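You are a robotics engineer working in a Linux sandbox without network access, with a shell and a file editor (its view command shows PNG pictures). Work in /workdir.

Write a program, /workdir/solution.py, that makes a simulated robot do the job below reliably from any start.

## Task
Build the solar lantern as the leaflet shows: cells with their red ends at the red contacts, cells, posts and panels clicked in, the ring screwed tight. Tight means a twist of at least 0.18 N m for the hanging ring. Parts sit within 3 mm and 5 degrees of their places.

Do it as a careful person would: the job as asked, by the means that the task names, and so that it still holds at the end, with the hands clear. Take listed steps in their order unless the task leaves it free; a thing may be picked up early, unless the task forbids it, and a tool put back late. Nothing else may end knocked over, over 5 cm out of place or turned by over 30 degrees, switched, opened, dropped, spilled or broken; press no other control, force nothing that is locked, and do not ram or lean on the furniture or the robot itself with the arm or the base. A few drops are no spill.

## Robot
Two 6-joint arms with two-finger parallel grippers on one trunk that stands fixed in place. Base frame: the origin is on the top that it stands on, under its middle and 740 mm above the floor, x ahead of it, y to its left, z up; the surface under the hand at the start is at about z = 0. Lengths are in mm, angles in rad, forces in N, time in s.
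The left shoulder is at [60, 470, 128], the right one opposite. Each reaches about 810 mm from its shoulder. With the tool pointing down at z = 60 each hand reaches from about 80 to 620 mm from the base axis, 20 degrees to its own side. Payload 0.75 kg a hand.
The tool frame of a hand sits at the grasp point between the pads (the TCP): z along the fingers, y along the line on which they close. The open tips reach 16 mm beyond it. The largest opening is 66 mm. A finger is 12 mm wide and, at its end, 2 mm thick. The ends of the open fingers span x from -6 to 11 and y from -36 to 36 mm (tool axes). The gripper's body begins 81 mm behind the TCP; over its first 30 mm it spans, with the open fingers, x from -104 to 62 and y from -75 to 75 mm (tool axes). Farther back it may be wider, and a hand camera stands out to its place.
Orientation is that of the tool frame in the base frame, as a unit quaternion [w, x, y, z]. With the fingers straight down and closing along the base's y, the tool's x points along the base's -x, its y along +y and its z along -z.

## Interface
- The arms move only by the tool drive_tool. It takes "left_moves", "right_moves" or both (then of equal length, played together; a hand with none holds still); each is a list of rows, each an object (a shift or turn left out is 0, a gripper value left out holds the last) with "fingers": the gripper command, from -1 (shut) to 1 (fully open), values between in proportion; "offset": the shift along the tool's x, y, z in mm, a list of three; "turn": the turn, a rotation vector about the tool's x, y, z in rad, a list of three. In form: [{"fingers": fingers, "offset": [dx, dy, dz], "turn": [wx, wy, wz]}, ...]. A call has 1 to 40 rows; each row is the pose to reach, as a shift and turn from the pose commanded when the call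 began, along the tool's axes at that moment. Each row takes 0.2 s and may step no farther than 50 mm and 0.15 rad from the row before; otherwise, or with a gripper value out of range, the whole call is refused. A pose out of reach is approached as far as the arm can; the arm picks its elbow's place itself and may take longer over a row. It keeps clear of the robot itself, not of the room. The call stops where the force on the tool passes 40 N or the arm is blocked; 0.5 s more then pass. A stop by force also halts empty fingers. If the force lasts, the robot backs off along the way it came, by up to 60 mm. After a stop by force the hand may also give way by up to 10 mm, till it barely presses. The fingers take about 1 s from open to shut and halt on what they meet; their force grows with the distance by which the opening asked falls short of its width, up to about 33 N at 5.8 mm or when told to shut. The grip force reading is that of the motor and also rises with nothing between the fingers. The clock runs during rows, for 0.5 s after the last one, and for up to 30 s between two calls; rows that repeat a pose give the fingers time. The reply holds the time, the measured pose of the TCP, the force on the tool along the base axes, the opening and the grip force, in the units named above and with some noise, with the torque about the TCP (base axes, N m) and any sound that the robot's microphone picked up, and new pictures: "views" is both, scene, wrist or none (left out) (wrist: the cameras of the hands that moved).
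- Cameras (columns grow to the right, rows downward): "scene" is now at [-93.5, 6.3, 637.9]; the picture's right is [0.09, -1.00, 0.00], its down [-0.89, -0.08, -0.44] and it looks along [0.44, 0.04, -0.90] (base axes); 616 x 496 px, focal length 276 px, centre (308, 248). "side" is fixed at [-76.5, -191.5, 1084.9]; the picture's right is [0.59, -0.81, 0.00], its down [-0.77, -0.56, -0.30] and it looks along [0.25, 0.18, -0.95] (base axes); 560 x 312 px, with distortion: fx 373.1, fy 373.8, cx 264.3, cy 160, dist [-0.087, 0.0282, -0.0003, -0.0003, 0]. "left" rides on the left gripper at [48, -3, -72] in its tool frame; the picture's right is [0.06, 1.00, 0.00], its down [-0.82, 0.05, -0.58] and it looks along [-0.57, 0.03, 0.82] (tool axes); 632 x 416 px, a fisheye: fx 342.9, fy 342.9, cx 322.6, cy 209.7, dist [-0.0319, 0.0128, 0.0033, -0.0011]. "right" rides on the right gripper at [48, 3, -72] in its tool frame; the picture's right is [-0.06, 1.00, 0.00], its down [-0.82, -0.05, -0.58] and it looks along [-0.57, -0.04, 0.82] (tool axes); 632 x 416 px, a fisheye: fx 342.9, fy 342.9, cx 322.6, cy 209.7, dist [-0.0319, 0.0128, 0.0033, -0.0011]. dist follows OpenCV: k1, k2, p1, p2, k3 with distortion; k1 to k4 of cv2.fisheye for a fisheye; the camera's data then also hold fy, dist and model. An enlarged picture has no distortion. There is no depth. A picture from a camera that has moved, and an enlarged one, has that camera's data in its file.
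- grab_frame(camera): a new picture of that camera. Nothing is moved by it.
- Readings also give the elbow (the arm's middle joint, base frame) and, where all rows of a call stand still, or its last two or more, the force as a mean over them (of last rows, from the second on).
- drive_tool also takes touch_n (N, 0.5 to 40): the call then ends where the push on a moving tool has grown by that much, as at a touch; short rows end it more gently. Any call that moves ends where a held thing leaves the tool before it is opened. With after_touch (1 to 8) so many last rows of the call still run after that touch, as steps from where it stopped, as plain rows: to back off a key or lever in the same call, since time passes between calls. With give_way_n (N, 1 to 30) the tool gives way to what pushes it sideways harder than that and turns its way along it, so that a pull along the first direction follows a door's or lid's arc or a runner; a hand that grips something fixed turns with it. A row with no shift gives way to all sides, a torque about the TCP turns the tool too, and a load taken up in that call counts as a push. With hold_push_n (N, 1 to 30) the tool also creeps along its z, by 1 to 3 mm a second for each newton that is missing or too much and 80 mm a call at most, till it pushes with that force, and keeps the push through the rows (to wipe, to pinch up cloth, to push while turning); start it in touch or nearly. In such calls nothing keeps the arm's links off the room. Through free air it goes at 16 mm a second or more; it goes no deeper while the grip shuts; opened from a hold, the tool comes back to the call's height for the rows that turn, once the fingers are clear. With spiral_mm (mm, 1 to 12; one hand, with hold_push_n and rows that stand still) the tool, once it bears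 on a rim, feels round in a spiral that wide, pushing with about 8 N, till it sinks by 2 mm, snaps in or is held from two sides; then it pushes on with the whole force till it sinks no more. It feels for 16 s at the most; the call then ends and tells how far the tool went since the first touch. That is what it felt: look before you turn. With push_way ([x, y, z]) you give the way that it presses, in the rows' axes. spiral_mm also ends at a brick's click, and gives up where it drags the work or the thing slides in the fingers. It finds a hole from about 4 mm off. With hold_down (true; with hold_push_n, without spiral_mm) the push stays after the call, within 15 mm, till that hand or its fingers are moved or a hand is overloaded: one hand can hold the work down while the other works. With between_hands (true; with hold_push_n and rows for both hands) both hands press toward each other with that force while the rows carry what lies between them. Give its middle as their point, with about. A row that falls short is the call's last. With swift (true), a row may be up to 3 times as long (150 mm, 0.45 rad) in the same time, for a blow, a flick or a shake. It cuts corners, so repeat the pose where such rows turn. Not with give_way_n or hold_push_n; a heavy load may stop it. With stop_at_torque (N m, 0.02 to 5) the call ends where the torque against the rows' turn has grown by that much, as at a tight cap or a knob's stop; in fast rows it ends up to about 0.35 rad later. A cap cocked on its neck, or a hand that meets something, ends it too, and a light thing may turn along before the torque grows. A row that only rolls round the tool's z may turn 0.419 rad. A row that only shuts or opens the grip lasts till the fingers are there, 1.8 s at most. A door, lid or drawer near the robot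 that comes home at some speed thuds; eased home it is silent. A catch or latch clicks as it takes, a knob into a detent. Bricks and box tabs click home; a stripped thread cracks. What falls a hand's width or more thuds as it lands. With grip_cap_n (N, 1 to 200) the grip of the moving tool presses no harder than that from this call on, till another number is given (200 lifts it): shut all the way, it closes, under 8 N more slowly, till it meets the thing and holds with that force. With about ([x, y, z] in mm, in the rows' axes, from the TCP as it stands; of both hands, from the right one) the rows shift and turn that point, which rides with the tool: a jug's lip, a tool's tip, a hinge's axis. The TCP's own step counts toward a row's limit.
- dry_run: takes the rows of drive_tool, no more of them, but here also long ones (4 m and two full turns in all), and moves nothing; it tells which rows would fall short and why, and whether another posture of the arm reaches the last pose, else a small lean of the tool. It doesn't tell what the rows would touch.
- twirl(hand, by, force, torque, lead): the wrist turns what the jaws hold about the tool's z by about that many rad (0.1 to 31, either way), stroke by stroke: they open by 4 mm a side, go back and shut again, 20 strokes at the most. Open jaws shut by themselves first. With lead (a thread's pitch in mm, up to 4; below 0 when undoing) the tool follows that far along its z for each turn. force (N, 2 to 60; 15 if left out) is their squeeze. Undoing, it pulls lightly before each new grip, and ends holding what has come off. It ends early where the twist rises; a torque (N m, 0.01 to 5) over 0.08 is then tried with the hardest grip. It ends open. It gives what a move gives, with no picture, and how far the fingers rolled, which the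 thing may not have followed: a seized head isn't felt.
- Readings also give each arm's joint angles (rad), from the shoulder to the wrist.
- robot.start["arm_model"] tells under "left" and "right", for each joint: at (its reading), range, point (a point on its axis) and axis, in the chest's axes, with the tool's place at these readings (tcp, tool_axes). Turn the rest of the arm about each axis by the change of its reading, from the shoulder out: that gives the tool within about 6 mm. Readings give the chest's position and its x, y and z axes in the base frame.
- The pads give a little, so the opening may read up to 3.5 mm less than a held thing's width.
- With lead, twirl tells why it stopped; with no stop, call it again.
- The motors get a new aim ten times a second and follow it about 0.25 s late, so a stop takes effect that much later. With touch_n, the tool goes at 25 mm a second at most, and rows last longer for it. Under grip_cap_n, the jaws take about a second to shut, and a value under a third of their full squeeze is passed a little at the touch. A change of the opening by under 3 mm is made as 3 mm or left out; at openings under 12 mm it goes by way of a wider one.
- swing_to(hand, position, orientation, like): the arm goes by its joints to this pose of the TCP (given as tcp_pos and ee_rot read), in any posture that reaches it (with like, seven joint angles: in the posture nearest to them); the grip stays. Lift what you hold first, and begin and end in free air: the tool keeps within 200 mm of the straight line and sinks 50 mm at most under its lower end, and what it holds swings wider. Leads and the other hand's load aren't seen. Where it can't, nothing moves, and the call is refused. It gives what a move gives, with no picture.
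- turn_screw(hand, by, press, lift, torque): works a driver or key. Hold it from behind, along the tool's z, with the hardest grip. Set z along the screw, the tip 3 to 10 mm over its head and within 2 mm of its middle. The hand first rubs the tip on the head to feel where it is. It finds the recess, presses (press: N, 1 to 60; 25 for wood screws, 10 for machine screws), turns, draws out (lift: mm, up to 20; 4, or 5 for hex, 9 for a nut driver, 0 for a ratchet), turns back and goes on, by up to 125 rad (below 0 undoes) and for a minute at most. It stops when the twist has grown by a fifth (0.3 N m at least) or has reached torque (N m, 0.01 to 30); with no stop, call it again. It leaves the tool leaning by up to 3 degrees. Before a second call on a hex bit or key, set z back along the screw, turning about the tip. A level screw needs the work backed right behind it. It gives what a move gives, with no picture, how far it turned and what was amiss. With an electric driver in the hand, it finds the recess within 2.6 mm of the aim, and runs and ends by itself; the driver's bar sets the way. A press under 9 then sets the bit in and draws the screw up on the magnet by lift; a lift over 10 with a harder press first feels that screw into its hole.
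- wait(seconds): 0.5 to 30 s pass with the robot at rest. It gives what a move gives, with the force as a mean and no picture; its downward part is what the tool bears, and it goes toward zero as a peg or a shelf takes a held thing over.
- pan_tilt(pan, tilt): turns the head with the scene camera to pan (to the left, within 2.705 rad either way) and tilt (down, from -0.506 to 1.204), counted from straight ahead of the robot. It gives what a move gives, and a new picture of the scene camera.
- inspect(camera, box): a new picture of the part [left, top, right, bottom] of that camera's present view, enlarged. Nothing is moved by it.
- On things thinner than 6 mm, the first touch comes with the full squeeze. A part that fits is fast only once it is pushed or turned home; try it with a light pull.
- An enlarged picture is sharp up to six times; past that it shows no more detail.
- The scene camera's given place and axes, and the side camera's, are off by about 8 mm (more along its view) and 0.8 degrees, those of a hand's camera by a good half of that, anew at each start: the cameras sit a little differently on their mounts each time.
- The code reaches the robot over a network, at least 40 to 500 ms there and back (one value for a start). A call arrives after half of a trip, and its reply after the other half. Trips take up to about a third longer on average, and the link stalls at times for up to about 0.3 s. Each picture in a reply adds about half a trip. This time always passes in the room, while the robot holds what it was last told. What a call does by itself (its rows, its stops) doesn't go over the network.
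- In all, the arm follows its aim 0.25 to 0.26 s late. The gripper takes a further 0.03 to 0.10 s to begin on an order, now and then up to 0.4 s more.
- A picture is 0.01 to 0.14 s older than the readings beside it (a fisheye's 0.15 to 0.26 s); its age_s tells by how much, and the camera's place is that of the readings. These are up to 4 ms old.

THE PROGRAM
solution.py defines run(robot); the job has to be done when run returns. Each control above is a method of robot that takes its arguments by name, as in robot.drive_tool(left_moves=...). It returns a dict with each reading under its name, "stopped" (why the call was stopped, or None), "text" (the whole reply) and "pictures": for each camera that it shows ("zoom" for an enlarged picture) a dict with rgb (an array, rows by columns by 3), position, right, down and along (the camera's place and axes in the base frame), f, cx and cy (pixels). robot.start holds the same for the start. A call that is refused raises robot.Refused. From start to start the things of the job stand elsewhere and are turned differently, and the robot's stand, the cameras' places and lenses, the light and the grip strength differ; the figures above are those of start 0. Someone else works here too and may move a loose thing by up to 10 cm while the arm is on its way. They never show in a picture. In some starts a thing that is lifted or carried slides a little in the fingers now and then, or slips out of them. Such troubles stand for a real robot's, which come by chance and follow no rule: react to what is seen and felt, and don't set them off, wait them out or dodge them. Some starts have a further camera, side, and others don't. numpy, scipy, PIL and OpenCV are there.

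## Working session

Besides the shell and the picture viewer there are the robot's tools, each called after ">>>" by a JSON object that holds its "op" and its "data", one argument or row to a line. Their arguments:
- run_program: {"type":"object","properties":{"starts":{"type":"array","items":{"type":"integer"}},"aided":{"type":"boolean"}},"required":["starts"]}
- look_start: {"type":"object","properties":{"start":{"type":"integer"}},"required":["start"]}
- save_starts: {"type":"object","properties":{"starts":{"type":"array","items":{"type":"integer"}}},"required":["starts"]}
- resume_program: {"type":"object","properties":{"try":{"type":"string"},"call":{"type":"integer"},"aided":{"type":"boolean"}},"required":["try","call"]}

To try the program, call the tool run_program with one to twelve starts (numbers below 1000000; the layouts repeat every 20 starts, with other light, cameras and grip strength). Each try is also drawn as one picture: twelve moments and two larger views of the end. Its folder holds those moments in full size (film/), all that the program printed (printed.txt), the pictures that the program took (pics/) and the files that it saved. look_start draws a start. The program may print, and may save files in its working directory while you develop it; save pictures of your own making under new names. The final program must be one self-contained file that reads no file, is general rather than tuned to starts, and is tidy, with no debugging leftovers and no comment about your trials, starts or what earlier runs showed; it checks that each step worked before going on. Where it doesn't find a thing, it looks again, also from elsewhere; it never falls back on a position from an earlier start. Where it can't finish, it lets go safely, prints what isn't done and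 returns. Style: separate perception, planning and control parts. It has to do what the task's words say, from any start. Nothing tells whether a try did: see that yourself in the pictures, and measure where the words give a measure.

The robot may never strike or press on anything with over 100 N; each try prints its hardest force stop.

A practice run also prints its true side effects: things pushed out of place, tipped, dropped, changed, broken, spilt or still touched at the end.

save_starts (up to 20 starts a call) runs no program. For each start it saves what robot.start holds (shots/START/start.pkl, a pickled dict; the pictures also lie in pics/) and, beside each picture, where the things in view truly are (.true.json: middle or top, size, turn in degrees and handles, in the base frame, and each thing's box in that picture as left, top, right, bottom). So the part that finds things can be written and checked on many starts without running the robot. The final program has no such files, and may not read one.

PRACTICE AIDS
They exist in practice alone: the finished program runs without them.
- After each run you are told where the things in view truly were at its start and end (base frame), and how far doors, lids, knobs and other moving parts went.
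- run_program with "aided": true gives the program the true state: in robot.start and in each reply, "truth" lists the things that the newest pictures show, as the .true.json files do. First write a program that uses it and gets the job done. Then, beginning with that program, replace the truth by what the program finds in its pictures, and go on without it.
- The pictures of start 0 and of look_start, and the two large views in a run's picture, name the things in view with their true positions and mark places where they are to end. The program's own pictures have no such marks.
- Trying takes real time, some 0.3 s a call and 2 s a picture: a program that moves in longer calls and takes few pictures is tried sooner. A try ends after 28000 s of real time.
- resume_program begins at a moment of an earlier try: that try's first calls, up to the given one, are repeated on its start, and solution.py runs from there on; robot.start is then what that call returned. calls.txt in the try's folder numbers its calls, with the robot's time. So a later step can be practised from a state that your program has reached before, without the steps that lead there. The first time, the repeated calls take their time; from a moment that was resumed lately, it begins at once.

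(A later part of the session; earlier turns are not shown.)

```bash
cd /workdir && cat src/a_geom.py src/b_kit.py
```

```text
import copy
from dataclasses import dataclass, field

import cv2
import numpy as np
from scipy.optimize import least_squares
from scipy.spatial.transform import Rotation

# ---------------------------------------------------------------- geometry


def rot(vector):
    return cv2.Rodrigues(np.array(vector, float))[0]


def rot_x(degrees):
    return rot([np.radians(degrees), 0, 0])


def rot_y(degrees):
    return rot([0, np.radians(degrees), 0])


def rot_z(degrees):
    return rot([0, 0, np.radians(degrees)])


def rotvec(matrix):
    return Rotation.from_matrix(matrix).as_rotvec()


def from_axes(x, y, z):
    """The rotation nearest to three rounded axes."""
    u, _, v = np.linalg.svd(np.array([x, y, z], float).T)
    return u @ v


def unit(v):
    v = np.asarray(v, float)
    return v / (np.linalg.norm(v, axis=-1, keepdims=True) + 1e-12)


def wrap(degrees, period=360.0):
    return (degrees + period / 2) % period - period / 2


class Pose:
    """A rigid placement: a @ b chains two of them, a(points) maps points."""

    def __init__(self, p=(0, 0, 0), R=None):
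        self.p = np.array(p, float)
        self.R = np.eye(3) if R is None else np.array(R, float)

    def __matmul__(self, other):
        return Pose(self.R @ other.p + self.p, self.R @ other.R)

    def __call__(self, points):
        return np.asarray(points, float) @ self.R.T + self.p

    def inv(self):
        return Pose(-self.R.T @ self.p, self.R.T)

    def shifted(self, shift):
        return Pose(self.p + shift, self.R)

    def raised(self, height):
        return self.shifted([0, 0, height])

    def nudged(self, twist):
        return self @ Pose(twist[:3], rot(twist[3:]))

    def twist_to(self, other):
        step = self.inv() @ other
        return np.r_[step.p, rotvec(step.R)]

    def toward(self, other, share):
        return self.nudged(self.twist_to(other) * share)

    @property
    def yaw(self):
        return np.degrees(np.arctan2(self.R[1, 0], self.R[0, 0]))

    @property
    def lean(self):
        return np.degrees(np.arccos(np.clip(self.R[2, 2], -1, 1)))


def flat(x, y, z=0.0, yaw=0.0):
    return Pose([x, y, z], rot_z(yaw))


def gap(a, b):
    """Distance in mm and angle in degrees between two poses."""
    twist = a.twist_to(b)
    return np.linalg.norm(twist[:3]), np.degrees(np.linalg.norm(twist[3:]))


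class Solid:
    """A convex solid lofted between two outlines with equally many corners."""

    def __init__(self, lower, upper, paint, smooth=False, rims=(True, True), seen=True):
        n = len(lower)
        self.vertices = np.vstack([lower, upper]).astype(float)
        self.paint = paint
        lower, upper = self.vertices[:n], self.vertices[n:]
        nxt = np.roll(np.arange(n), -1)
        caps = [np.cross(ring - ring[0], ring[nxt] - ring[0]).sum(0) for ring in (lower, upper)]
        normals = unit(np.vstack([np.cross(upper[nxt] - lower, upper - lower[nxt])] + caps))
        anchors = np.vstack([lower, lower[:1], upper[:1]])
        outward = ((anchors - self.vertices.mean(0)) * normals).sum(1) > 0
        self.normals = np.where(outward[:, None], normals, -normals)
        self.offsets = (self.vertices @ self.normals.T).max(0)
        edges = []
        for i in range(n if seen else 0):
            edges.append((i, i + n, i, (i - 1) % n, smooth))
            if rims[0]:
                edges.append((i, nxt[i], i, n, False))
            if rims[1]:
                edges.append((i + n, nxt[i] + n, i, n + 1, False))
        self.edges = np.array(edges, int).reshape(-1, 5)

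    def skin(self):
        """Points along all edges, 3 mm apart at most."""
        lower, upper = np.split(self.vertices, 2)
        starts = np.vstack([lower, lower, upper])
        ends = np.vstack([upper, np.roll(lower, 1, 0), np.roll(upper, 1, 0)])
        return np.vstack([np.linspace(a, b, int(np.linalg.norm(b - a) / 3) + 2) for a, b in zip(starts, ends)])


def oblong(xs, ys, z):
    (x0, x1), (y0, y1) = sorted(xs), sorted(ys)
    return np.array([[x0, y0, z], [x1, y0, z], [x1, y1, z], [x0, y1, z]], float)


def circle(radius, z, corners=32):
    a = np.arange(corners) * 2 * np.pi / corners
    return np.c_[radius * np.cos(a), radius * np.sin(a), np.full(corners, float(z))]


def block(xs, ys, zs, paint, at=Pose(), **options):
    return Solid(at(oblong(xs, ys, zs[0])), at(oblong(xs, ys, zs[1])), paint, **options)


def drum(radius, zs, paint, top_radius=None, at=Pose(), corners=32, **options):
    upper = circle(radius if top_radius is None else top_radius, zs[1], corners)
    return Solid(at(circle(radius, zs[0], corners)), at(upper), paint, smooth=True, **options)


def both(half):
    return -half, half


class Shape:
    """The solids of one rigid thing, packed into arrays."""

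    def __init__(self, solids):
        self.solids = solids
        first_vertex = np.cumsum([0] + [len(s.vertices) for s in solids])
        self.first_face = np.cumsum([0] + [len(s.normals) for s in solids])[:-1]
        self.vertices = np.vstack([s.vertices for s in solids])
        self.normals = np.vstack([s.normals for s in solids])
        self.offsets = np.concatenate([s.offsets for s in solids])
        self.edges = np.vstack([s.edges + [v, v, f, f, 0]
                                for s, v, f in zip(solids, first_vertex, self.first_face)])
        self.centre = (self.vertices.min(0) + self.vertices.max(0)) / 2
        self.radius = np.linalg.norm(self.vertices - self.centre, axis=1).max()
        dots = np.vstack([s.skin() for s in solids])
        self.skin = dots[np.unique(np.round(dots / 2.5), axis=0, return_index=True)[1]]

    def cast(self, origin, rays):
        """Distance, surface normal and solid of the first hit of each ray."""
        count = len(rays)
        depth, normal, which = np.full(count, np.inf), np.zeros((count, 3)), np.zeros(count, int)
        to_centre = self.centre - origin
        near = np.flatnonzero(np.linalg.norm(np.cross(rays, to_centre), axis=1) < self.radius)
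        if len(near):
            slope = (self.normals @ rays[near].T).astype(np.float32)
            slope[np.abs(slope) < 1e-9] = 1e-9
            reach = (self.offsets - self.normals @ origin).astype(np.float32)[:, None] / slope
            entering = np.where(slope < 0, reach, -np.inf)
            enter = np.maximum.reduceat(entering, self.first_face)
            leave = np.minimum.reduceat(np.where(slope > 0, reach, np.inf), self.first_face)
            enter = np.where((enter < leave) & (enter > 0), enter, np.inf)
            depth[near], which[near] = enter.min(0), enter.argmin(0)
            normal[near] = self.normals[(entering == enter.min(0)).argmax(0)]
        return depth, normal, which

    def clearance(self, points):
        """A lower bound of each point's distance from the shape; negative inside."""
        beyond = self.normals @ points.T - self.offsets[:, None]
        return np.maximum.reduceat(beyond, self.first_face).min(0)


class Body:
    """A frame in a tree of frames, with or without a shape."""

    def __init__(self, shape=None, local=None, parent=None):
        self.shape, self.parent = shape, parent
        self.local = local or Pose()

    @property
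    def pose(self):
        return self.local if self.parent is None else self.parent.pose @ self.local

    @property
    def centre(self):
        return self.pose(self.shape.centre)

    def place(self, pose):
        self.local = pose if self.parent is None else self.parent.pose.inv() @ pose

    def attach(self, parent):
        pose = self.pose
        self.parent = parent
        self.place(pose)

    def chain(self):
        return [self] + (self.parent.chain() if self.parent else [])


# ---------------------------------------------------------------- the kit's parts and the gripper

# Red, green, blue of a face turned up, and how freely its look may vary.
PAINTS = {
    "table": (112, 120, 126, 1.6), "room": (140, 140, 135, 2.5), "slate": (85, 97, 108, 1.0),
    "green": (60, 152, 82, 1.3), "white": (208, 213, 212, 1.0), "hole": (75, 78, 78, 1.4),
    "yellow": (220, 208, 25, 1.2), "ochre": (130, 120, 15, 1.4), "gold": (205, 170, 40, 1.2),
    "red": (205, 50, 48, 1.2), "teal": (55, 165, 170, 1.2), "black": (42, 42, 41, 1.0),
    "frost": (250, 255, 255, 1.2), "grey": (150, 158, 156, 1.2), "paper": (225, 222, 210, 1.2),
    "mirror": (175, 175, 172, 1.3), "steel": (150, 155, 152, 2.0), "thread": (205, 203, 203, 1.6),
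    "rust": (170, 75, 50, 1.8), "solar": (62, 55, 72, 1.6), "groove": (22, 22, 22, 1.0),
    "casing": (62, 60, 58, 1.0),
}
SIDES = (-1, 1)
ROD_TOP = 160.0
FINGERTIP = np.array([2.0, 0.0, 16.0])
PINCH = Pose([2.0, 0.0, 10.0])
WIDEST = 66.0


def taper(lower, upper, paint, **options):
    return Solid(oblong(*lower), oblong(*upper), paint, **options)


def spot(radius, z, paint):
    return drum(radius, (z, z + 0.05), paint, corners=20, rims=(False, True))


def base_shape():
    solids = [block(both(56), both(46), (0, 5), "green"),
              drum(3, (3, 145), "steel", corners=16, rims=(False, False)),
              drum(3, (145, ROD_TOP - 1.2), "thread", corners=16, rims=(False, False)),
              drum(3, (ROD_TOP - 1.2, ROD_TOP), "thread", 2, corners=16, rims=(False, True)),
              block(both(11), (-48, -46), (9, 19), "black", seen=False)]
    for s in SIDES:
        end, side = (s * 56, s * 52.9), (s * 46, s * 42.9)
        solids += [block(end, both(46), (0, 25.7), "green"), block(both(56), side, (0, 25.7), "green"),
                   taper((end, both(46), 25.7), ((s * 56, s * 53.9), both(46), 27.1), "green"),
                   taper((both(56), side, 25.7), (both(56), (s * 46, s * 43.9), 27.1), "green")]
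        for y in (-21, 21):
            xs, ys = (s * 33.2, s * 34.8), (y - 7, y + 7)
            solids += [block(xs, ys, (5, 18), "rust" if s > 0 else "green"),
                       taper((xs, ys, 18), ((s * 33.75, xs[1]), ys, 19.2), "red" if s > 0 else "frost")]
            solids += [block((s * 23, s * 25), (y + t * 9.5, y + t * 12.5), (5, 17), "green") for t in SIDES]
    return Shape(solids)


def cell_shape():
    lying = Pose(R=rot_y(90))
    return Shape([drum(9, (-32.5, 24.3), "teal", at=lying), drum(9, (24.3, 31.3), "red", at=lying)])


def deck_shape():
    sockets = [block(both(4.4), both(4.4), (16, 16.05), "hole", at=flat(s * 46, t * 36), rims=(False, True))
               for s in SIDES for t in SIDES]
    return Shape([block(both(56), both(46), (4, 16), "white"), drum(13, (16, 28), "white"), spot(3.7, 28, "hole"),
                  block(both(52), both(42), (0, 4), "white", seen=False)] + sockets)


def column_shape():
    strips = [block((10, 12.6), both(2.2), (7.5, 49), "gold", at=flat(0, 0, 0, a)) for a in range(0, 360, 45)]
    return Shape([drum(12, (0, 56), "grey"), spot(3.9, 56, "hole")] + strips)


def cone_shape():
    return Shape([drum(23, (0, 13.9), "slate", rims=(False, False)),
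                  drum(23, (13.9, 14), "mirror", rims=(False, True)), spot(3.7, 14, "black")])


def post_shape():
    solids = [block(both(3), both(3), (8, 93), "groove"), block(both(4), both(4), (0, 8), "black")]
    for s in SIDES:
        for t in SIDES:
            rib = (s * 1.9, s * 6), (t * 1.9, t * 6)
            solids += [block(*rib, (8, 90), "black"),
                       taper((*rib, 90), ((s * 3.55, s * 6), (t * 3.55, t * 6), 93), "black")]
    return Shape(solids)


def pane_shape(width):
    return Shape([block(both(width / 2), both(1.5), (0, 83), "frost")])


def roof_shape():
    solids = [block(both(60), both(50), (5.5, 10.6), "yellow"), drum(13, (10.6, 23), "yellow"), spot(3.7, 23, "ochre")]
    for s in SIDES:
        rims = [(both(47.5), (s * y, s * (y + 2))) for y in (15.5, 44.5)]
        rims += [((t * 45.5, t * 47.5), (s * 17.5, s * 44.5)) for t in SIDES]
        solids += [block(*rim, (10.6, 12.6), "yellow", seen=False) for rim in rims]
    return Shape(solids)


def seal_shape():
    return Shape([drum(11, (0, 8), "red"), spot(4, 8, "hole")])


def ring_shape():
    section = circle(4, 0, 12) + [14.9, 0, 0]
    turns = [section @ rot_y(a).T + [0, 0, 31.3] for a in np.linspace(0, 360, 19)]
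    hoop = [Solid(a, b, "black", smooth=True, rims=(False, False)) for a, b in zip(turns, turns[1:])]
    return Shape(hoop + [drum(11, (0, 14), "black")])


def panel_shape():
    return Shape([block(both(45), both(13), (0, 5), "solar")])


def leaflet_shape():
    return Shape([block((0, 3), both(218), (0, 298), "paper", at=Pose(R=rot_y(37)))])


def foot_shape():
    return Shape([drum(110, (0, 11), "casing", corners=8, at=flat(0, 0, 0, 22.5)),
                  drum(68, (11, 80), "casing", corners=16), drum(58, (80, 160), "casing", corners=12),
                  block((-190, -70), both(55), (0, 70), "casing")])


def mast_shape():
    return Shape([drum(48, (0, 12), "grey", corners=12), block(both(20), both(20), (0, 640), "casing", at=Pose(R=rot_y(-13)))])


def finger_shape(side):
    def section(back, xs):
        return oblong(xs, (side * 0.07 * back, side * (1.3 + 0.38 * back)), FINGERTIP[2] - back)

    tip, middle, knuckle = section(0, (-3.1, 7.0)), section(34, (-13, 14.8)), section(60, (-27, 31))
    return Shape([Solid(tip, middle, "black", rims=(True, False)), Solid(middle, knuckle, "black", seen=False),
                  block((-27, 31), (side * 4, side * 26), (-44, -77), "black", seen=False)])


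def palm_shape():
    boxes = [(both(22), both(75), (-77, -110)), (both(30), both(30), (-110, -215)),
             ((-50, -107), both(22), (-103, -152)), ((-22, -50), both(12), (-112, -135))]
    return Shape([block(*box, "black", seen=False) for box in boxes])


def lens_shape():
    return Shape([block(both(9), both(9), (-17, 0), "black", seen=False)])


def hand_down(yaw, tilt=0.0):
    """Fingers down, the camera on the side named by yaw, the wrist leaning that way by tilt."""
    return rot_z(yaw) @ rot_y(tilt) @ rot_x(180)


def grip(x, z, yaw=0.0, tilt=0.0):
    """The tool's pose in a part's frame: fingertips at height z, and x along yaw from its middle."""
    R = hand_down(yaw, tilt)
    return Pose(rot_z(yaw) @ [x, 0, z] - R @ FINGERTIP, R)


def turns(step):
    return [rot_z(a) for a in np.arange(0, 360, step)]


def leaning(x, z, tilts, yaws=(0,)):
    """Grips x off a part's middle, on either side, with the wrist leaning outward and the lowest fingertip corner at z."""
    return [grip(s * x, z + 5 * np.sin(np.radians(tilt)), yaw, s * tilt)
            for yaw in yaws for tilt in tilts for s in (SIDES if x or tilt else (1,))]


@dataclass(eq=False)
class Kind:
    name: str
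    shape: Shape
    key: str            # the paint by which it is spotted
    period: float       # it looks the same after a turn by so many degrees; 0 if it is round
    rest: float         # height of its frame as it waits on a tray
    width: float = 0.0  # across the grip
    grips: list = field(default_factory=list)
    alike: tuple = ()   # turns in its own frame that make no difference to the build
    entry: float = 0.0  # height over its seat at which it first meets the lantern
    marks: tuple = ()   # the kinds of part by which its seat is sighted
    click: bool = False
    spare: list = field(default_factory=list)   # grips that only serve to move it elsewhere
    stand: float = 0.0  # height of its frame on the bare work top


LEAFLET = Kind("leaflet", leaflet_shape(), "paper", 180, 0)
BASE = Kind("base", base_shape(), "green", 360, 1, 6, leaning(0, 144, (0, 20), range(0, 180, 45)), turns(360), stand=1)
CELL = Kind("cell", cell_shape(), "teal", 360, 20, 18, leaning(10, -4.5, [23], (0, 180)),
            [rot_x(a) for a in (0, -4, 4)], 13, [BASE], click=True, stand=9)
DECK = Kind("deck", deck_shape(), "white", 180, 8, 26, [grip(-2, 19.5, yaw, 21) for yaw in range(0, 360, 30)],
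            turns(180), ROD_TOP - 23, [BASE])
COLUMN = Kind("LED column", column_shape(), "gold", 45, 8, 25, leaning(0, 36, (0, 12)), turns(45), ROD_TOP - 51, [BASE, DECK])
CONE = Kind("mirror cone", cone_shape(), "mirror", 0, 8, 46, leaning(0, 5, (0, 12)), turns(30), ROD_TOP - 107, [BASE, DECK, COLUMN])
POST = Kind("post", post_shape(), "black", 90, 9, 12, leaning(0, 73, (0, 12)), turns(90), 8, [DECK], click=True)
WIDE_PANE = Kind("wide pane", pane_shape(85), "frost", 180, 8, 3, leaning(12, 69, (0, 15)), turns(180), 85, [DECK, POST])
NARROW_PANE = Kind("narrow pane", pane_shape(65), "frost", 180, 8, 3, leaning(0, 66, (0, 15)) + leaning(0, 52, (0, 15)),
                   turns(180), 85, [DECK, POST])
ROOF = Kind("roof", roof_shape(), "yellow", 180, 8, 26, leaning(0, 14, (0, 12), range(0, 180, 30)), turns(180),
            ROD_TOP - 118.2, [BASE, DECK, POST])
SEAL = Kind("seal", seal_shape(), "red", 0, 8, 22, leaning(0, 2, (0, 15)), turns(30), ROD_TOP - 141.2, [BASE, ROOF])
RING = Kind("ring", ring_shape(), "black", 180, 8, 8, [grip(2, 24)], turns(180), ROD_TOP - 154, [BASE, ROOF, SEAL],
            spare=leaning(0, 34, (15, 22)))
PANEL = Kind("solar panel", panel_shape(), "solar", 180, 16, 26, leaning(30, 2.6, (0, 10, 20)) + leaning(38, 2.6, (0, 10)),
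             turns(180), 2, [ROOF], click=True)

# The leaflet's steps: each part and its seat in the base's frame.
STEPS = ([(CELL, flat(0, y, 14.6)) for y in (21, -21)]
         + [(DECK, flat(0, 0, 23)), (COLUMN, flat(0, 0, 51)), (CONE, flat(0, 0, 107))]
         + [(POST, flat(s * 46, t * 36, 30.6)) for s in (1, -1) for t in (1, -1)]
         + [(WIDE_PANE, flat(0, t * 36, 39)) for t in (1, -1)]
         + [(NARROW_PANE, flat(s * 46, 0, 39, 90)) for s in (1, -1)]
         + [(ROOF, flat(0, 0, 118.2)), (SEAL, flat(0, 0, 141.2)), (RING, flat(0, 0, 154))]
         + [(PANEL, flat(0, y, 128.8)) for y in (31, -31)])
```

```bash
cd /workdir && cat src/c_track.py
```

```text
# ---------------------------------------------------------------- perception: fitting shapes to pictures

OPPONENT = np.array([[1 / 3, 1 / 3, 1 / 3], [1.3, -1.3, 0], [-0.65, -0.65, 1.3]]).T
SLIDE = 26


def tone(rgb):
    """Log brightness and two log colour ratios."""
    return np.log(np.maximum(rgb, 0) + 25.0) @ OPPONENT


class View:
    """A picture and the frame of the camera that took it."""

    def __init__(self, picture, camera):
        self.camera = camera
        self.rgb = np.asarray(picture["rgb"], np.float32)
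        self.height, self.width = self.rgb.shape[:2]
        self.f = float(picture["f"])
        self.centre = np.array([picture["cx"], picture["cy"]]) - 0.5
        self.dist = np.array(picture["dist"]) if picture.get("model") == "fisheye" else None
        self.smooth = cv2.GaussianBlur(self.rgb, (0, 0), 0.7)
        self.source, self.halved, self.gradients = self, None, {}

    def coarser(self, level):
        """The same view at 1 / 2 ** level of its size."""
        if level == 0:
            return self
        if self.halved is None:
            half = self.halved = copy.copy(self)
            half.smooth = cv2.pyrDown(self.smooth)
            half.height, half.width = half.smooth.shape[:2]
            half.f, half.centre, half.gradients = self.f / 2, self.centre / 2, {}
        return self.halved.coarser(level - 1)

    def slopes(self, scale):
        """The gradients of the three tones in the picture shrunk by scale, with a blank border."""
        if scale not in self.gradients:
            small = cv2.resize(self.smooth, None, fx=1 / scale, fy=1 / scale, interpolation=cv2.INTER_AREA)
            tones = cv2.GaussianBlur(tone(small).astype(np.float32), (0, 0), 0.8)
            slopes = np.dstack([cv2.Sobel(tones, cv2.CV_32F, *order) / 3 for order in ((1, 0), (0, 1))])
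            self.gradients[scale] = np.pad(slopes, ((SLIDE, SLIDE + 2), (SLIDE, SLIDE + 2), (0, 0)))
        return self.gradients[scale]

    def project(self, points):
        return self.project_local(self.camera.pose.inv()(np.atleast_2d(points)))

    def project_local(self, points):
        if self.dist is None:
            return points[:, :2] / np.maximum(points[:, 2:], 1.0) * self.f + self.centre
        off_axis = np.hypot(points[:, 0], points[:, 1]) + 1e-9
        angle = np.arctan2(off_axis, points[:, 2])
        bent = angle * np.polyval(np.r_[self.dist[::-1], 1], np.minimum(angle, 1.4) ** 2)
        return points[:, :2] * (bent / off_axis * self.f)[:, None] + self.centre

    def rays(self, pixels):
        xy = (np.atleast_2d(pixels) - self.centre) / self.f
        if self.dist is None:
            return unit(np.c_[xy, np.ones(len(xy))]) @ self.camera.pose.R.T
        bent = np.hypot(xy[:, 0], xy[:, 1]) + 1e-9
        angle = bent
        for _ in range(6):
            angle = bent / np.polyval(np.r_[self.dist[::-1], 1], angle ** 2)
        return np.c_[xy * (np.sin(angle) / bent)[:, None], np.cos(angle)] @ self.camera.pose.R.T

    def on_level(self, pixels, z):
        """Where the rays through these pixels meet the level z."""
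        rays, eye = self.rays(pixels), self.camera.pose.p
        return eye + rays * ((z - eye[2]) / rays[:, 2:])

    def inside(self, pixels, margin=0):
        return ((pixels >= margin) & (pixels < [self.width - 1 - margin, self.height - 1 - margin])).all(-1)

    def colours(self, pixels):
        grid = np.asarray(pixels, np.float32).reshape(len(pixels), -1, 2)
        return cv2.remap(self.smooth, grid, None, cv2.INTER_LINEAR, borderMode=cv2.BORDER_REPLICATE)


def cast(bodies, eye, rays):
    """What each ray meets first: its distance, expected tone, the tone's spread and the body."""
    depth = np.where(rays[:, 2] < -0.05, eye[2] / np.maximum(-rays[:, 2], 0.05), np.inf)
    depth[depth > 600 + eye[2]] = np.inf
    paint = np.where(np.isfinite(depth)[:, None], PAINTS["table"], PAINTS["room"]).astype(float)
    upward, met = np.ones(len(rays)), np.full(len(rays), -1)
    for index, body in enumerate(bodies):
        pose = body.pose
        reach, normal, solid = body.shape.cast(pose.inv()(eye), rays @ pose.R)
        first = reach < depth
        if first.any():
            depth[first], met[first] = reach[first], index
            upward[first] = normal[first] @ pose.R[2]
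            paint[first] = np.array([PAINTS[s.paint] for s in body.shape.solids])[solid[first]]
    shade = 0.66 + 0.34 * np.maximum(upward, -0.3)
    return depth, tone(paint[:, :3] * shade[:, None]), paint[:, 3], met


class Outline:
    """Points on the edges of one body that a view should show, with the contrast expected there."""

    def __init__(self, view, body, others, spacing=5.0):
        self.view, self.body = view, body
        shape, pose, eye = body.shape, body.pose, view.camera.pose.p
        facing = shape.normals @ pose.inv()(eye) > shape.offsets
        one, two = facing[shape.edges[:, 2]], facing[shape.edges[:, 3]]
        edges = shape.edges[np.where(shape.edges[:, 4], one != two, one | two)]
        corners = view.project(pose(shape.vertices))
        lengths = np.minimum(np.linalg.norm(corners[edges[:, 0]] - corners[edges[:, 1]], axis=1), 900)
        ends = np.cumsum(np.r_[0, lengths])
        marks = np.arange(spacing / 2, ends[-1], spacing)
        index = np.searchsorted(ends, marks, side="right") - 1
        self.ends, self.share = edges[index, :2], ((marks - ends[index]) / lengths[index])[:, None]
        start, finish = shape.vertices[self.ends[:, 0]], shape.vertices[self.ends[:, 1]]
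        self.points = start + (finish - start) * self.share
        self.pixels = view.project(pose(self.points))
        along = unit(view.project(pose(self.points + 0.1 * unit(finish - start))) - self.pixels)
        self.normals = along[:, ::-1] * [1, -1]
        self.keep(view.inside(self.pixels, 4) & (view.camera.pose.inv()(pose(self.points))[:, 2] > 10))

        bodies = [body] + [b for b in others if b is not body]
        sight = pose(self.points) - eye
        self.depth = np.linalg.norm(sight, axis=1)
        self.keep(cast(bodies, eye, unit(sight))[0] > self.depth - 0.7)
        sides = [cast(bodies, eye, view.rays(self.pixels + self.normals * step)) for step in (-1.2, 1.2)]
        self.tones = np.stack([side[1] for side in sides], 1)
        self.spread = np.stack([side[2] for side in sides], 1)
        self.contrast = self.tones[:, 1] - self.tones[:, 0]
        clear = np.linalg.norm(self.contrast, axis=1) > 0.09
        clear |= (self.spread.max(1) > 1.5) & (sides[0][3] != sides[1][3])
        for depth, _, _, met in sides:
            clear &= (met == 0) | (depth > self.depth - 4)
        self.keep(clear)

    def __len__(self):
        return len(self.points)

    def keep(self, mask):
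        for name, value in list(vars(self).items()):
            if isinstance(value, np.ndarray):
                setattr(self, name, value[mask])

    def search(self, reach):
        """Find the likeliest edges of the picture across each point, up to reach pixels away."""
        steps = np.arange(-reach - 3, reach + 4)
        line = self.pixels[:, None] + self.normals[:, None] * steps[:, None]
        along = (self.normals[:, ::-1] * [1, -1])[:, None]
        profile = sum(self.view.colours(line + along * shift) for shift in (-1.5, 0, 1.5)) / 3
        steep = np.linalg.norm((profile[:, 2:] - profile[:, :-2]) @ OPPONENT, axis=2)
        left, middle, right = steep[:, 1:-3], steep[:, 2:-2], steep[:, 3:-1]
        offsets = steps[3:-3] + 0.5 * (right - left) / np.maximum(2 * middle - left - right, 1e-3)
        tones = tone(profile)
        before, after = tones[:, 1:-5], tones[:, 5:-1]
        change = after - before
        size = np.linalg.norm(change, axis=2)
        wanted = np.linalg.norm(self.contrast, axis=1)[:, None]
        agree = (change * unit(self.contrast)[:, None]).sum(2) / (size + 1e-9)
        unsure = (self.spread.max(1) > 1.5)[:, None] & (wanted < 0.45)
        agree = np.where(unsure, np.maximum(np.abs(agree), 0.7), agree)
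        worth = np.clip((agree - 0.3) / 0.55, 0, 1) * np.clip(size / (0.05 + 0.25 * wanted), 0, 1) ** 2
        for side, seen in enumerate((before, after)):
            miss = (seen - self.tones[:, side, None]) / (self.spread[:, side, None, None] * [0.55, 0.65, 0.6])
            worth = worth / (1 + (miss ** 2).sum(2) ** 2 / 4)
        worth *= (middle > left) & (middle >= right) & (middle > 2.5) & self.view.inside(line[:, 3:-3], 2)
        best = np.argsort(-worth, axis=1)[:, :4]
        self.worth = np.take_along_axis(worth, best, 1)
        self.offsets = np.take_along_axis(offsets, best, 1)

    def match(self, sigma):
        """How far each point lies from its edge, and how much that counts."""
        moved = ((self.view.project(self.body.pose(self.points)) - self.pixels) * self.normals).sum(1)
        miss = self.offsets - moved[:, None]
        weight = self.worth * np.exp(-0.5 * (miss / sigma) ** 2)
        total = weight.sum(1)
        return (weight * miss).sum(1) / (total + 1e-12), total / (total + 0.15)

    def jacobian(self, nodes, normals=None):
        """Pixels across the edge for each twist of each free frame."""
        normals = self.normals if normals is None else normals
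        world = self.body.pose(self.points)
        here = self.view.project(world)
        slope = np.stack([((self.view.project(world + 0.05 * axis) - here) * normals).sum(1) / 0.05
                          for axis in np.eye(3)], 1)
        carriers, holders = self.body.chain(), self.view.camera.chain()
        J = np.zeros((len(world), 6 * len(nodes)))
        for i, node in enumerate(nodes):
            sign = (node in carriers) - (node in holders)
            if sign:
                pose = node.pose
                J[:, 6 * i:6 * i + 6] = sign * np.c_[slope @ pose.R, np.cross(world - pose.p, slope) @ pose.R]
        return J

    def noise(self):
        """Pixel error of one point, widened since neighbours err together."""
        return 2.5 * np.hypot(0.4, 0.1 * self.view.f / self.depth)

    def trust(self):
        """Bold edges count more than faint creases."""
        return np.clip(np.linalg.norm(self.contrast, axis=1) / 0.5, 0.3, 1.3)

    def support(self):
        """The share of the points that lie on a fitting edge."""
        if not len(self):
            return 0.0
        tolerance = np.hypot(1.0, 0.3 * self.view.f / self.depth)[:, None]
        return float(np.average(self.match(tolerance)[1] > 0.5, weights=self.trust()))


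def spread(xy=0.0, z=0.0, lean=0.0, yaw=0.0):
    """Standard deviations (mm, degrees) of a frame along and about its own axes."""
    return np.r_[np.ones(2) * xy, z, np.radians(np.r_[np.ones(2) * lean, yaw])] + 1e-5


class Fit:
    """Moves free frames so that the shapes' edges fall on the pictures' edges."""

    def __init__(self, free, others):
        self.nodes = list(free)
        self.others = others
        self.priors = [node.local for node in self.nodes]
        self.stiffness = 1 / np.concatenate([free[node] for node in self.nodes]) ** 2
        self.outlines = []
        self.covariance = np.diag(1 / self.stiffness)

    def state(self):
        return [node.local for node in self.nodes]

    def restore(self, state):
        for node, local in zip(self.nodes, state):
            node.local = local

    def drift(self):
        return np.concatenate([prior.twist_to(node.local) for prior, node in zip(self.priors, self.nodes)])

    def step(self, rows):
        H, g = np.diag(self.stiffness), -self.stiffness * self.drift()
        for J, miss, weight in rows:
            H += J.T @ (J * weight[:, None])
            g += J.T @ (miss * weight)
        self.covariance = np.linalg.inv(H)
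        for node, twist in zip(self.nodes, (self.covariance @ g).reshape(-1, 6)):
            node.local = node.local.nudged(twist)

    def trace(self, sights, spacing):
        outlines = [Outline(view, body, self.others, spacing) for view, bodies in sights for body in bodies]
        return [outline for outline in outlines if len(outline)]

    def refine(self, sights, play=1.0, finest=True):
        """sights pairs each view with the bodies to fit in it; play is how far off they may be, in mm."""
        passes = [play / 2 ** i for i in range(8) if i == 0 or play / 2 ** i > 0.45]
        for error in passes[:None if finest else 3]:
            self.outlines, reaches = [], []
            for view, bodies in sights:
                for body in bodies:
                    pixels = error * view.f / np.linalg.norm(body.centre - view.camera.pose.p)
                    level = int(np.clip(np.ceil(np.log2(pixels / 6)), 0, 3))
                    for outline in self.trace([(view.coarser(level), [body])], 3.0 if level else 4.5):
                        reaches.append(int(np.clip(1.5 * pixels / 2 ** level + 1, 3, 14)))
                        outline.search(reaches[-1])
                        self.outlines.append(outline)
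            jacobians = [outline.jacobian(self.nodes) for outline in self.outlines]
            for share in np.linspace(1, 0, 7):
                rows = []
                for outline, J, reach in zip(self.outlines, jacobians, reaches):
                    sigma = 0.9 * (reach / 1.8) ** share
                    miss, weight = outline.match(sigma)
                    rows.append((J, miss, weight * outline.trust() / (outline.noise() ** 2 + sigma ** 2)))
                self.step(rows)
        return self

    def support(self, body=None, view=None):
        """Share and number of the traced points that the pictures bear out."""
        chosen = [o for o in self.outlines if body in (None, o.body) and view in (None, o.view.source)]
        found = sum(o.support() * len(o) for o in chosen)
        return found / max(1, sum(map(len, chosen))), found

    def shifts(self, view, bodies, reach, count):
        """Slide the bodies' outline over the picture: its best shifts and their scores."""
        scale = max(1.0, reach / SLIDE)
        outlines = self.trace([(view, bodies)], 2.5 * scale + 2)
        if sum(map(len, outlines)) < 8:
            return outlines, []
        r = int(reach / scale + 1e-6)
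        slopes = view.slopes(scale)[SLIDE - r:, SLIDE - r:]
        score = np.zeros((2 * r + 1, 2 * r + 1), np.float32)
        for o in outlines:
            wanted = np.linalg.norm(o.contrast, axis=1)
            filters = (o.normals[:, :, None] * unit(o.contrast)[:, None]).reshape(-1, 6).astype(np.float32)
            for (u, v), mix, size in zip(np.round((o.pixels + 0.5) / scale - 0.5).astype(int), filters, wanted):
                window = slopes[v:v + 2 * r + 1, u:u + 2 * r + 1]
                score += np.clip(window @ mix / (0.04 + 0.35 * size), -0.2, 1) * min(1.0, 0.3 + size)
        score /= sum(map(len, outlines)) + 10
        rows, columns = np.nonzero(score == cv2.dilate(score, np.ones((5, 5), np.uint8)))
        best = np.argsort(-score[rows, columns])[:count]
        return outlines, [(score[rows[i], columns[i]], (np.array([columns[i], rows[i]]) - r) * scale) for i in best]

    def follow(self, outlines, shift):
        """Move the free frames so that the outlines shift by so many pixels."""
        count = sum(map(len, outlines))
        for _ in range(3):
            rows = []
            for o in outlines:
                miss = o.pixels + shift - o.view.project(o.body.pose(o.points))
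                for axis in range(2):
                    J = o.jacobian(self.nodes, np.tile(np.eye(2)[axis], (len(o), 1)))
                    rows.append((J, miss[:, axis], np.full(len(o), 1.0 / count)))
            self.step(rows)

    def acquire(self, view, bodies, reach, variants=(), tries=3, play=5.0):
        """Search widely. Each variant is a frame and a twist to try on it first."""
        start, found = self.state(), []
        for node, twist in [(self.nodes[0], np.zeros(6))] + list(variants):
            self.restore(start)
            node.local = node.local.nudged(twist)
            outlines, peaks = self.shifts(view, bodies, reach, 2)
            found += [(score, shift, outlines, self.state()) for score, shift in peaks]
        best, priors = (-1, start), self.priors
        for _, shift, outlines, state in sorted(found, key=lambda entry: -entry[0])[:tries]:
            self.restore(state)
            self.priors = state
            self.follow(outlines, shift)
            self.priors = priors
            self.refine([(view, bodies)], play, finest=False)
            share, count = self.support()
            merit = share * np.sqrt(count) * np.exp(-0.01 * (self.stiffness * self.drift() ** 2).sum())
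            if merit > best[0]:
                best = merit, self.state()
        self.restore(best[1])
        return self.refine([(view, bodies)])
```

```bash
cd /workdir && cat src/d_find.py src/f_arm.py
```

```text
# ---------------------------------------------------------------- perception: cameras and their calibration

TABLE_GREY = np.array([135.0, 140.0, 142.0])


def camera_pose(picture):
    return Pose(picture["position"], from_axes(picture["right"], picture["down"], picture["along"]))


class Camera:
    """One of the robot's cameras, with its colours balanced on the bare table."""

    def __init__(self, link, name, body):
        self.link, self.name, self.body = link, name, body
        self.whole = View(link.robot.start["pictures"][name], body)
        self.gain = np.ones(3)

    def balance(self, around, others):
        view = self.view()
        points = np.array(around) * [1, 1, 0] + np.vstack([circle(r, 0) for r in (80, 95, 110)])
        pixels = view.project(points)
        bare = view.inside(pixels, 3) & (cast(others, self.body.pose.p, view.rays(pixels))[3] < 0)
        if bare.sum() > 10:
            self.gain = self.gain * TABLE_GREY / np.median(view.colours(pixels[bare])[:, 0], axis=0)

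    def view(self, points=None, margin=12):
        """A new picture, enlarged to the given points if that shows them better."""
        box = None
        if points is not None:
            size = np.array([self.whole.width, self.whole.height])
            pixels = np.clip(self.whole.project(points), 0, size)
            middle, half = (pixels.min(0) + pixels.max(0)) / 2, np.maximum(np.ptp(pixels, axis=0) / 2 + margin, 40)
            box = np.r_[np.maximum(middle - half, 0), np.minimum(middle + half, size)].astype(int)
        if box is None or max(box[2:] - box[:2]) > 440:
            picture = self.link.call("grab_frame", camera=self.name)["pictures"][self.name]
        else:
            picture = self.link.call("inspect", camera=self.name, box=box.tolist())["pictures"]["zoom"]
        return View(dict(picture, rgb=picture["rgb"] * self.gain), self.body)


def corners_of(bodies):
    return np.vstack([body.pose(body.shape.vertices) for body in bodies])


@dataclass
class Sighting:
    """A landmark's pose in a camera's frame; hand is None for the scene camera."""
    hand: object
    q: np.ndarray
    landmark: Body
    seen: Pose
    whitening: np.ndarray


class Calibration:
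    """Finds the joints' offsets and the cameras' mounts from sightings of things that lie flat."""

    def __init__(self, hands, scene):
        self.hands, self.scene = hands, scene
        self.given = [hand.camera.local for hand in hands] + [scene.local]
        self.values = np.zeros(30)
        self.sightings, self.tips = [], []

    def add(self, hand, view, landmark, others):
        """Fit a landmark that is closely placed already, and keep what the view says of it."""
        fit = Fit({landmark: spread(30, 30, 4, 4)}, others)
        before = fit.state()
        fit.refine([(view, [landmark])], 0.8)
        covariance = fit.covariance + np.diag(spread(0.25, 0.35, 0.2, 0.08) ** 2)
        self.sightings.append(Sighting(hand, hand and hand.q, landmark, view.camera.pose.inv() @ landmark.pose,
                                       np.linalg.cholesky(np.linalg.inv(covariance)).T))
        fit.restore(before)

    def add_fingers(self, hand):
        """Keep where the hand's camera, as it is mounted now, sees the fingertips."""
        tips = FINGERTIP + [[0, s * WIDEST / 2, 0] for s in SIDES]
        self.tips.append((hand, tips, hand.camera.local.inv()(tips)))

    def apply(self, values):
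        for hand, given, own in zip(self.hands, self.given, values[:24].reshape(2, 12)):
            hand.offsets, hand.camera.local = own[:6], given.nudged(own[6:])
        self.scene.local = self.given[2].nudged(values[24:30])

    def solve(self):
        """Returns each sighting's miss, in standard deviations."""
        landmarks = list({s.landmark: None for s in self.sightings})
        starts = [flat(*part.pose.p[:2], part.kind.rest, part.pose.yaw) for part in landmarks]
        arm = np.r_[np.full(6, 0.04), spread(4, 5, 0.5, 0.5)]
        scale = np.r_[arm, arm, spread(8, 14, 0.9, 0.9), np.tile([60, 60, 0.3], len(starts))]

        def misses(scaled):
            values = scaled * scale
            self.apply(values)
            for landmark, start, (x, y, yaw) in zip(landmarks, starts, values[30:].reshape(-1, 3)):
                landmark.place(start.nudged([x, y, 0, 0, 0, yaw]))
            rows = []
            for s in self.sightings:
                eye = s.hand.pose_at(s.q) @ s.hand.camera.local if s.hand else self.scene.pose
                rows.append(s.whitening @ s.landmark.pose.twist_to(eye @ s.seen))
            rows += [(hand.camera.local(seen) - tips).ravel() / 0.3 for hand, tips, seen in self.tips]
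            return np.concatenate(rows + [scaled])

        result = least_squares(misses, np.r_[self.values, np.zeros(3 * len(starts))] / scale,
                               loss="soft_l1", f_scale=2.0, max_nfev=20, ftol=1e-3)
        rest = misses(result.x)
        self.values = (result.x * scale)[:30]
        for hand in self.hands:
            hand.update(hand.q, hand.width)
        return np.linalg.norm(rest[:6 * len(self.sightings)].reshape(-1, 6), axis=1) / np.sqrt(6)


# ---------------------------------------------------------------- perception: finding things


class Part(Body):
    def __init__(self, kind, pose):
        super().__init__(kind.shape, pose)
        self.kind = kind


def likeness(tones, wanted):
    """From 0 to 1, how like the wanted tones these are."""
    chroma = 0.13 + 0.3 * np.linalg.norm(wanted[..., 1:], axis=-1)
    miss = tones - wanted
    return np.exp(-0.5 * ((miss[..., 0] / 0.3) ** 2 + (miss[..., 1:] ** 2).sum(-1) / chroma ** 2))


def filling(view, body, others):
    """How well the colours inside a body's outline match its paints."""
    pixels = view.project(body.pose(body.shape.vertices))
    low, high = np.maximum(pixels.min(0), 0), np.minimum(pixels.max(0), [view.width - 1, view.height - 1])
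    if (high - low).min() < 3:
        return 0.0
    grid = np.stack(np.meshgrid(*np.linspace(low, high, 36).T), -1).reshape(-1, 2)
    _, wanted, _, met = cast([body] + [b for b in others if b is not body], view.camera.pose.p, view.rays(grid))
    if (met == 0).sum() < 10:
        return 0.0
    seen, wanted = tone(view.colours(grid[met == 0])[:, 0]), wanted[met == 0]
    even = np.abs(seen[:, 0] - wanted[:, 0] - np.median(seen[:, 0] - wanted[:, 0])) < 0.15
    return float(likeness(seen, wanted).mean() * (0.4 + 0.6 * even.mean()))


def in_workspace(points):
    return (points[..., 0] > -60) & (points[..., 0] < 620) & (np.abs(points[..., 1]) < 480)


def yaw_variants(body, angles):
    """Twists that turn a body about the vertical."""
    return [(body, np.r_[0, 0, 0, body.pose.R[2] * np.radians(a)]) for a in angles if a]


def redness(view, part, pose):
    """How red the picture is where the part's red pieces would be."""
    pieces = [solid.vertices.mean(0) for solid in part.shape.solids if solid.paint in ("red", "rust")]
    return tone(view.colours(view.project(pose(pieces)))[:, 0])[:, 1].mean()


def sweep(view, kind, rest, others):
    """Slide a kind's outline, turned every way, over each patch of a view that has its colour and no known body.

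    Returns (score, pose) of the likeliest places."""
    middle = rest(kind.shape.centre * [1, 1, 0] + [0, 0, np.median(kind.shape.skin[:, 2])])
    grid = np.stack(np.meshgrid(np.arange(0, view.width, 4), np.arange(0, view.height, 4)), -1).reshape(-1, 2)
    colour = likeness(tone(view.colours(grid)[:, 0]), tone(0.85 * np.array(PAINTS[kind.key][:3])))
    grid = grid[(colour > 0.3) & in_workspace(view.on_level(grid, middle[2]))]
    grid = grid[cast(others, view.camera.pose.p, view.rays(grid))[3] < 0]
    patches, counts = np.unique(grid // (4 * SLIDE), axis=0, return_counts=True)
    period = np.clip(kind.period if rest.lean < 1 else 180, 1, 180)
    step = np.clip(900 / np.ptp(rest(kind.shape.vertices), axis=0)[:2].max(), 6, 23)
    found = []
    for anchor in (patches[counts > 3] + 0.5) * 4 * SLIDE:
        for yaw in np.linspace(-period / 2, period / 2, int(period / step) + 1, endpoint=False):
            def lying_at(pixel):
                return Pose(view.on_level(pixel, middle[2])[0] - rot_z(yaw) @ middle, rot_z(yaw)) @ rest

            trial = Body(kind.shape, lying_at(anchor))
            for score, shift in Fit({trial: spread()}, []).shifts(view, [trial], 2 * SLIDE, 3)[1]:
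                if np.abs(grid - (anchor + shift)).max(1).min() < 14:
                    found.append((score, lying_at(anchor + shift)))
    return found


def confirm(view, part, others, doubt=0.7):
    """Fit a part that lies within some millimetres of where it is placed; returns how well it matches."""
    def refined(play):
        free = {part: upright(part.pose, spread(10, doubt, 1.5, 15 if part.kind.period else 0))}
        return Fit(free, others).refine([(view, [part])], play)

    refined(6.0)
    if part.kind.period > 180:
        part.local = max([part.local, part.local @ flat(0, 0, 0, 180)], key=lambda pose: redness(view, part, pose))
    return refined(2.0).support()[0] * np.sqrt(filling(view, part, others))


def upright(pose, deviations):
    """Deviations along and about the room's axes, as they apply in a frame that lies at this pose."""
    return np.sqrt(deviations.reshape(2, 3) ** 2 @ pose.R ** 2).ravel()


def overlap(a, b):
    return min(one.shape.clearance(one.pose.inv()(two.pose(two.shape.skin))).min() for one, two in ((a, b), (b, a))) < 2


def find_parts(views, kinds, others, doubt=0.7):
    """Look for one part for each entry of kinds; returns those that were found."""
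    found, missing = [], list(kinds)
    for _ in range(2):
        candidates, known = [], others + found
        for kind in dict.fromkeys(missing):
            places = [(score, pose, view) for view in views for score, pose in sweep(view, kind, flat(0, 0, kind.rest), known)]
            tried = []
            for _, pose, view in sorted(places, key=lambda entry: -entry[0]):
                part = Part(kind, pose)
                if (len(tried) < 4 + 2 * missing.count(kind) and view.inside(view.project(corners_of([part]))).mean() > 0.7
                        and all(np.linalg.norm(part.centre - other.centre) > (20 if match > 0.55 else 4) for match, other in tried)):
                    tried.append((confirm(view, part, known, doubt), part))
            candidates += tried
        for match, part in sorted(candidates, key=lambda entry: -entry[0]):
            if match > 0.42 and part.kind in missing and not any(overlap(part, other) for other in found):
                missing.remove(part.kind)
                found.append(part)
    return found


# ---------------------------------------------------------------- control

STIFFNESS = np.array([43.0, 265.0, 227.0, 78.0, 37.0, 17.0])    # N m per rad
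DRAG = np.array([4.5, 0.3, 0.3, 2.0, 1.3, 3.7]) / 1000          # rad of lag from friction without load
NOTCH = 0.0008                                                  # half a step of a motor, in rad


class Setback(Exception):
    """Something did not go as planned."""


class Link:
    """Calls the robot, and keeps the hands' models abreast of its readings."""

    def __init__(self, robot):
        self.robot = robot
        self.hands = [Hand(side, robot.start) for side in ("left", "right")]
        self.clicks = 0     # how many click fits have been heard to take, less those heard to let go
        self.reply = robot.start

    def call(self, name, **arguments):
        try:
            reply = getattr(self.robot, name)(**arguments)
        except self.robot.Refused as refusal:
            raise Setback(f"{name} was refused: {refusal}") from refusal
        sounds = " ".join(line for line in reply["text"].splitlines() if line.startswith("heard"))
        self.clicks += sounds.count("snap") - sounds.count("pop")
        if "left_tcp_pos" in reply:
            self.reply = reply
            for hand in self.hands:
                angles = np.array(reply[f"{hand.side}_joint angles"])[JOINTS]
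                q = hand.chain.solve(Pose(reply[f"{hand.side}_tcp_pos"], hand.chain.pose(angles).R), angles)
                hand.update(angles if q is None else q, reply[f"{hand.side}_grip_width"])
        return reply


class Arm:
    """Drives one soft arm, aiming each joint ahead of its goal by what weight and friction cost it."""

    def __init__(self, link, hand):
        self.link, self.hand, self.chain = link, hand, hand.chain
        self.way = np.ones(6)
        self.bias = np.zeros((2, 6))
        self.aim = hand.q - self.chain.weight(hand.q) / STIFFNESS
        self.in_step, self.idle = False, np.zeros(6, bool)

    def lag(self, q, way):
        sag = self.chain.weight(q) / STIFFNESS
        return sag - way * (DRAG + 0.56 * np.abs(sag)) + np.where(way > 0, *self.bias)

    def neutral(self):
        """The aim at which friction alone holds each joint where it is."""
        return self.hand.q - self.chain.weight(self.hand.q) / STIFFNESS - self.bias.mean(0)

    def drive(self, step, push=0.0):
        """The aim that moves some joints by a step, or pushes on with them, and leaves the others at rest."""
        moving = np.abs(step + push) > NOTCH / 2
        self.way = np.where(moving, np.sign(step + push), self.way)
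        q = self.hand.q + step
        resting, self.idle = np.where(self.idle, self.aim, self.neutral()), ~moving
        return np.where(moving, q - self.lag(q, self.way) + push, resting)

    def synchronise(self):
        """After a stop the commanded pose is uncertain; in free air, command it outright."""
        if not self.in_step:
            self.aim = self.neutral()
            pose = self.chain.pose(self.aim)
            *xyz, w = Rotation.from_matrix(pose.R).as_quat().tolist()
            like = np.insert(self.aim, 2, 0.0).tolist()
            self.link.call("swing_to", hand=self.hand.side, position=pose.p.tolist(), orientation=[w, *xyz], like=like)
            self.in_step = True

    def send(self, aims):
        """Play a list of joint aims, one a row."""
        while aims:
            origin, rows = self.chain.pose(self.aim), []
            for aim in aims[:40]:
                twist = origin.twist_to(self.chain.pose(aim))
                if np.linalg.norm(twist[3:]) > 2.9:
                    break
                rows.append({"offset": twist[:3].tolist(), "turn": twist[3:].tolist()})
            reply = self.link.call("drive_tool", **{f"{self.hand.side}_moves": rows})
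            if reply["stopped"]:
                self.aim, self.in_step = self.neutral(), False
                raise Setback(f"the arm was stopped: {reply['stopped']}")
            self.aim, aims = aims[len(rows) - 1], aims[len(rows):]

    def spaced(self, aims, pace):
        """Fill in aims so that no step is longer than pace."""
        filled = [self.aim]
        for aim in aims:
            count = int(stride(self.chain.pose(filled[-1]), self.chain.pose(aim)) / pace) + 1
            filled += list(np.linspace(filled[-1], aim, count + 1)[1:])
        return filled[1:]

    def follow(self, path, pace, free=True):
        """Go along a list of postures, easing in and out. In free air the misses teach the lag."""
        poses = [self.chain.pose(q) for q in path]
        lengths = np.cumsum([0] + [stride(a, b) + 1e-6 for a, b in zip(poses, poses[1:])])
        marks, step = [0.0], 0.0
        while marks[-1] < lengths[-1]:
            step = min(pace, 2 * step + 4, 0.45 * (lengths[-1] - marks[-1]) + 0.8)
            marks.append(marks[-1] + step)
        postures = np.array([np.interp(marks[1:], lengths, angles) for angles in np.transpose(path)]).T
        sent, driven, aims = self.hand.q, np.zeros(6, bool), [self.neutral()]
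        for q in postures:
            moving = (np.abs(q - sent) > NOTCH) | (driven & ((q - sent) * self.way > 0))
            self.way = np.where(moving, np.sign(q - sent), self.way)
            sent, driven = np.where(moving, q, sent), driven | moving
            aims.append(np.where(moving, q - self.lag(q, self.way), aims[-1]))
        self.idle = ~driven
        self.send(self.spaced(aims[1:], 29.0) + aims[-1:])
        if free:
            miss = np.clip(self.hand.q - sent, -0.008, 0.008) * driven
            self.bias = np.clip(self.bias + 0.35 * miss * [self.way > 0, self.way < 0], -0.02, 0.02)

    def slide(self, goal, pace=10.0, free=True):
        """Move the tool straight to a pose."""
        path = straight(self.hand, self.hand.q, goal)
        if path is None or self.hand.leeway(path[-1]) < -0.05:
            raise Setback("a pose is out of reach")
        self.follow(path, pace, free)

    def travel(self, room, goal):
        self.synchronise()
        route = plan_route(self.hand, room, goal)
        if route is None:
            raise Setback("there is no free route")
        self.follow(route, 20.0 if self.hand.load else 26.0)

    def settle(self, goal, point, tolerance=1.3):
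        """Bring the tool to a pose, judged at a point that is given in its frame."""
        for _ in range(3):
            if np.linalg.norm(self.hand.tool.pose(point) - goal(point)) < tolerance and gap(self.hand.tool.pose, goal)[1] < 0.7:
                break
            self.slide(goal)

    def motion(self, point):
        """How a point, given in the tool's frame, shifts and turns with each joint."""
        return self.chain.jacobian(self.hand.q + self.hand.offsets, self.hand.tool.pose(point))

    def nudge(self, step):
        """One short move of some joints."""
        aim = self.drive(step)
        self.send(self.spaced([aim], 8.0) + [aim])

    def trim(self, goal, point, tolerance=0.25):
        """Aim with the wrist's finer steps, so that a dip takes the point to its goal. Returns how far it shifted."""
        start = self.hand.tool.pose(point)
        for attempt in range(10):
            pose, J = self.hand.tool.pose, self.motion(point)
            miss = np.r_[goal(point) - pose(point), rotvec(goal.R @ pose.R.T)[2]]
            step = np.linalg.solve(J[[0, 1, 2, 5]][:, [1, 3, 4, 5]], miss)[1:]
            needed = np.abs(step) * [*np.linalg.norm(J[:2, 3:5], axis=0), 45] > tolerance + 0.04 * attempt
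            if not needed.any():
                break
            self.nudge(np.r_[0, 0, 0, np.clip(step * needed, -0.03, 0.03)])
        return np.linalg.norm(self.hand.tool.pose(point) - start)

    def dip(self, depth, point):
        """Lower a point by the shoulder alone, which takes it along a path that can be foreseen."""
        self.nudge(-np.eye(6)[1] * depth / self.motion(point)[2, 1])

    def press(self, force, point):
        """Push straight down at a point, given in the tool's frame, and keep pushing."""
        push = self.motion(point)[2] * -force / 1000 / STIFFNESS
        aim = self.drive(np.zeros(6), push * (np.abs(push) > NOTCH))
        self.send(self.spaced([aim], 3.0) + [aim] * 2)

    def relax(self):
        """Take the force off the tool without moving it."""
        self.idle = np.ones(6, bool)
        self.send(self.spaced([self.neutral()], 6.0))

    def roll(self, angle, pause=0):
        """Turn the tool about its own axis. Returns the twist on it, read after a pause of so many rows."""
        aim = self.aim + np.eye(6)[5] * angle * self.chain.handedness
        self.send(self.spaced([aim], 50.0) + [aim] * pause)
        return -self.hand.tool.pose.R[:, 2] @ self.link.reply[f"{self.hand.side}_torque"]

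    def jaws(self, width):
        command = float(np.clip(2 * width / WIDEST - 1, -1, 1))
        self.link.call("drive_tool", **{f"{self.hand.side}_moves": [{"fingers": command}]})
        return self.hand.width
```

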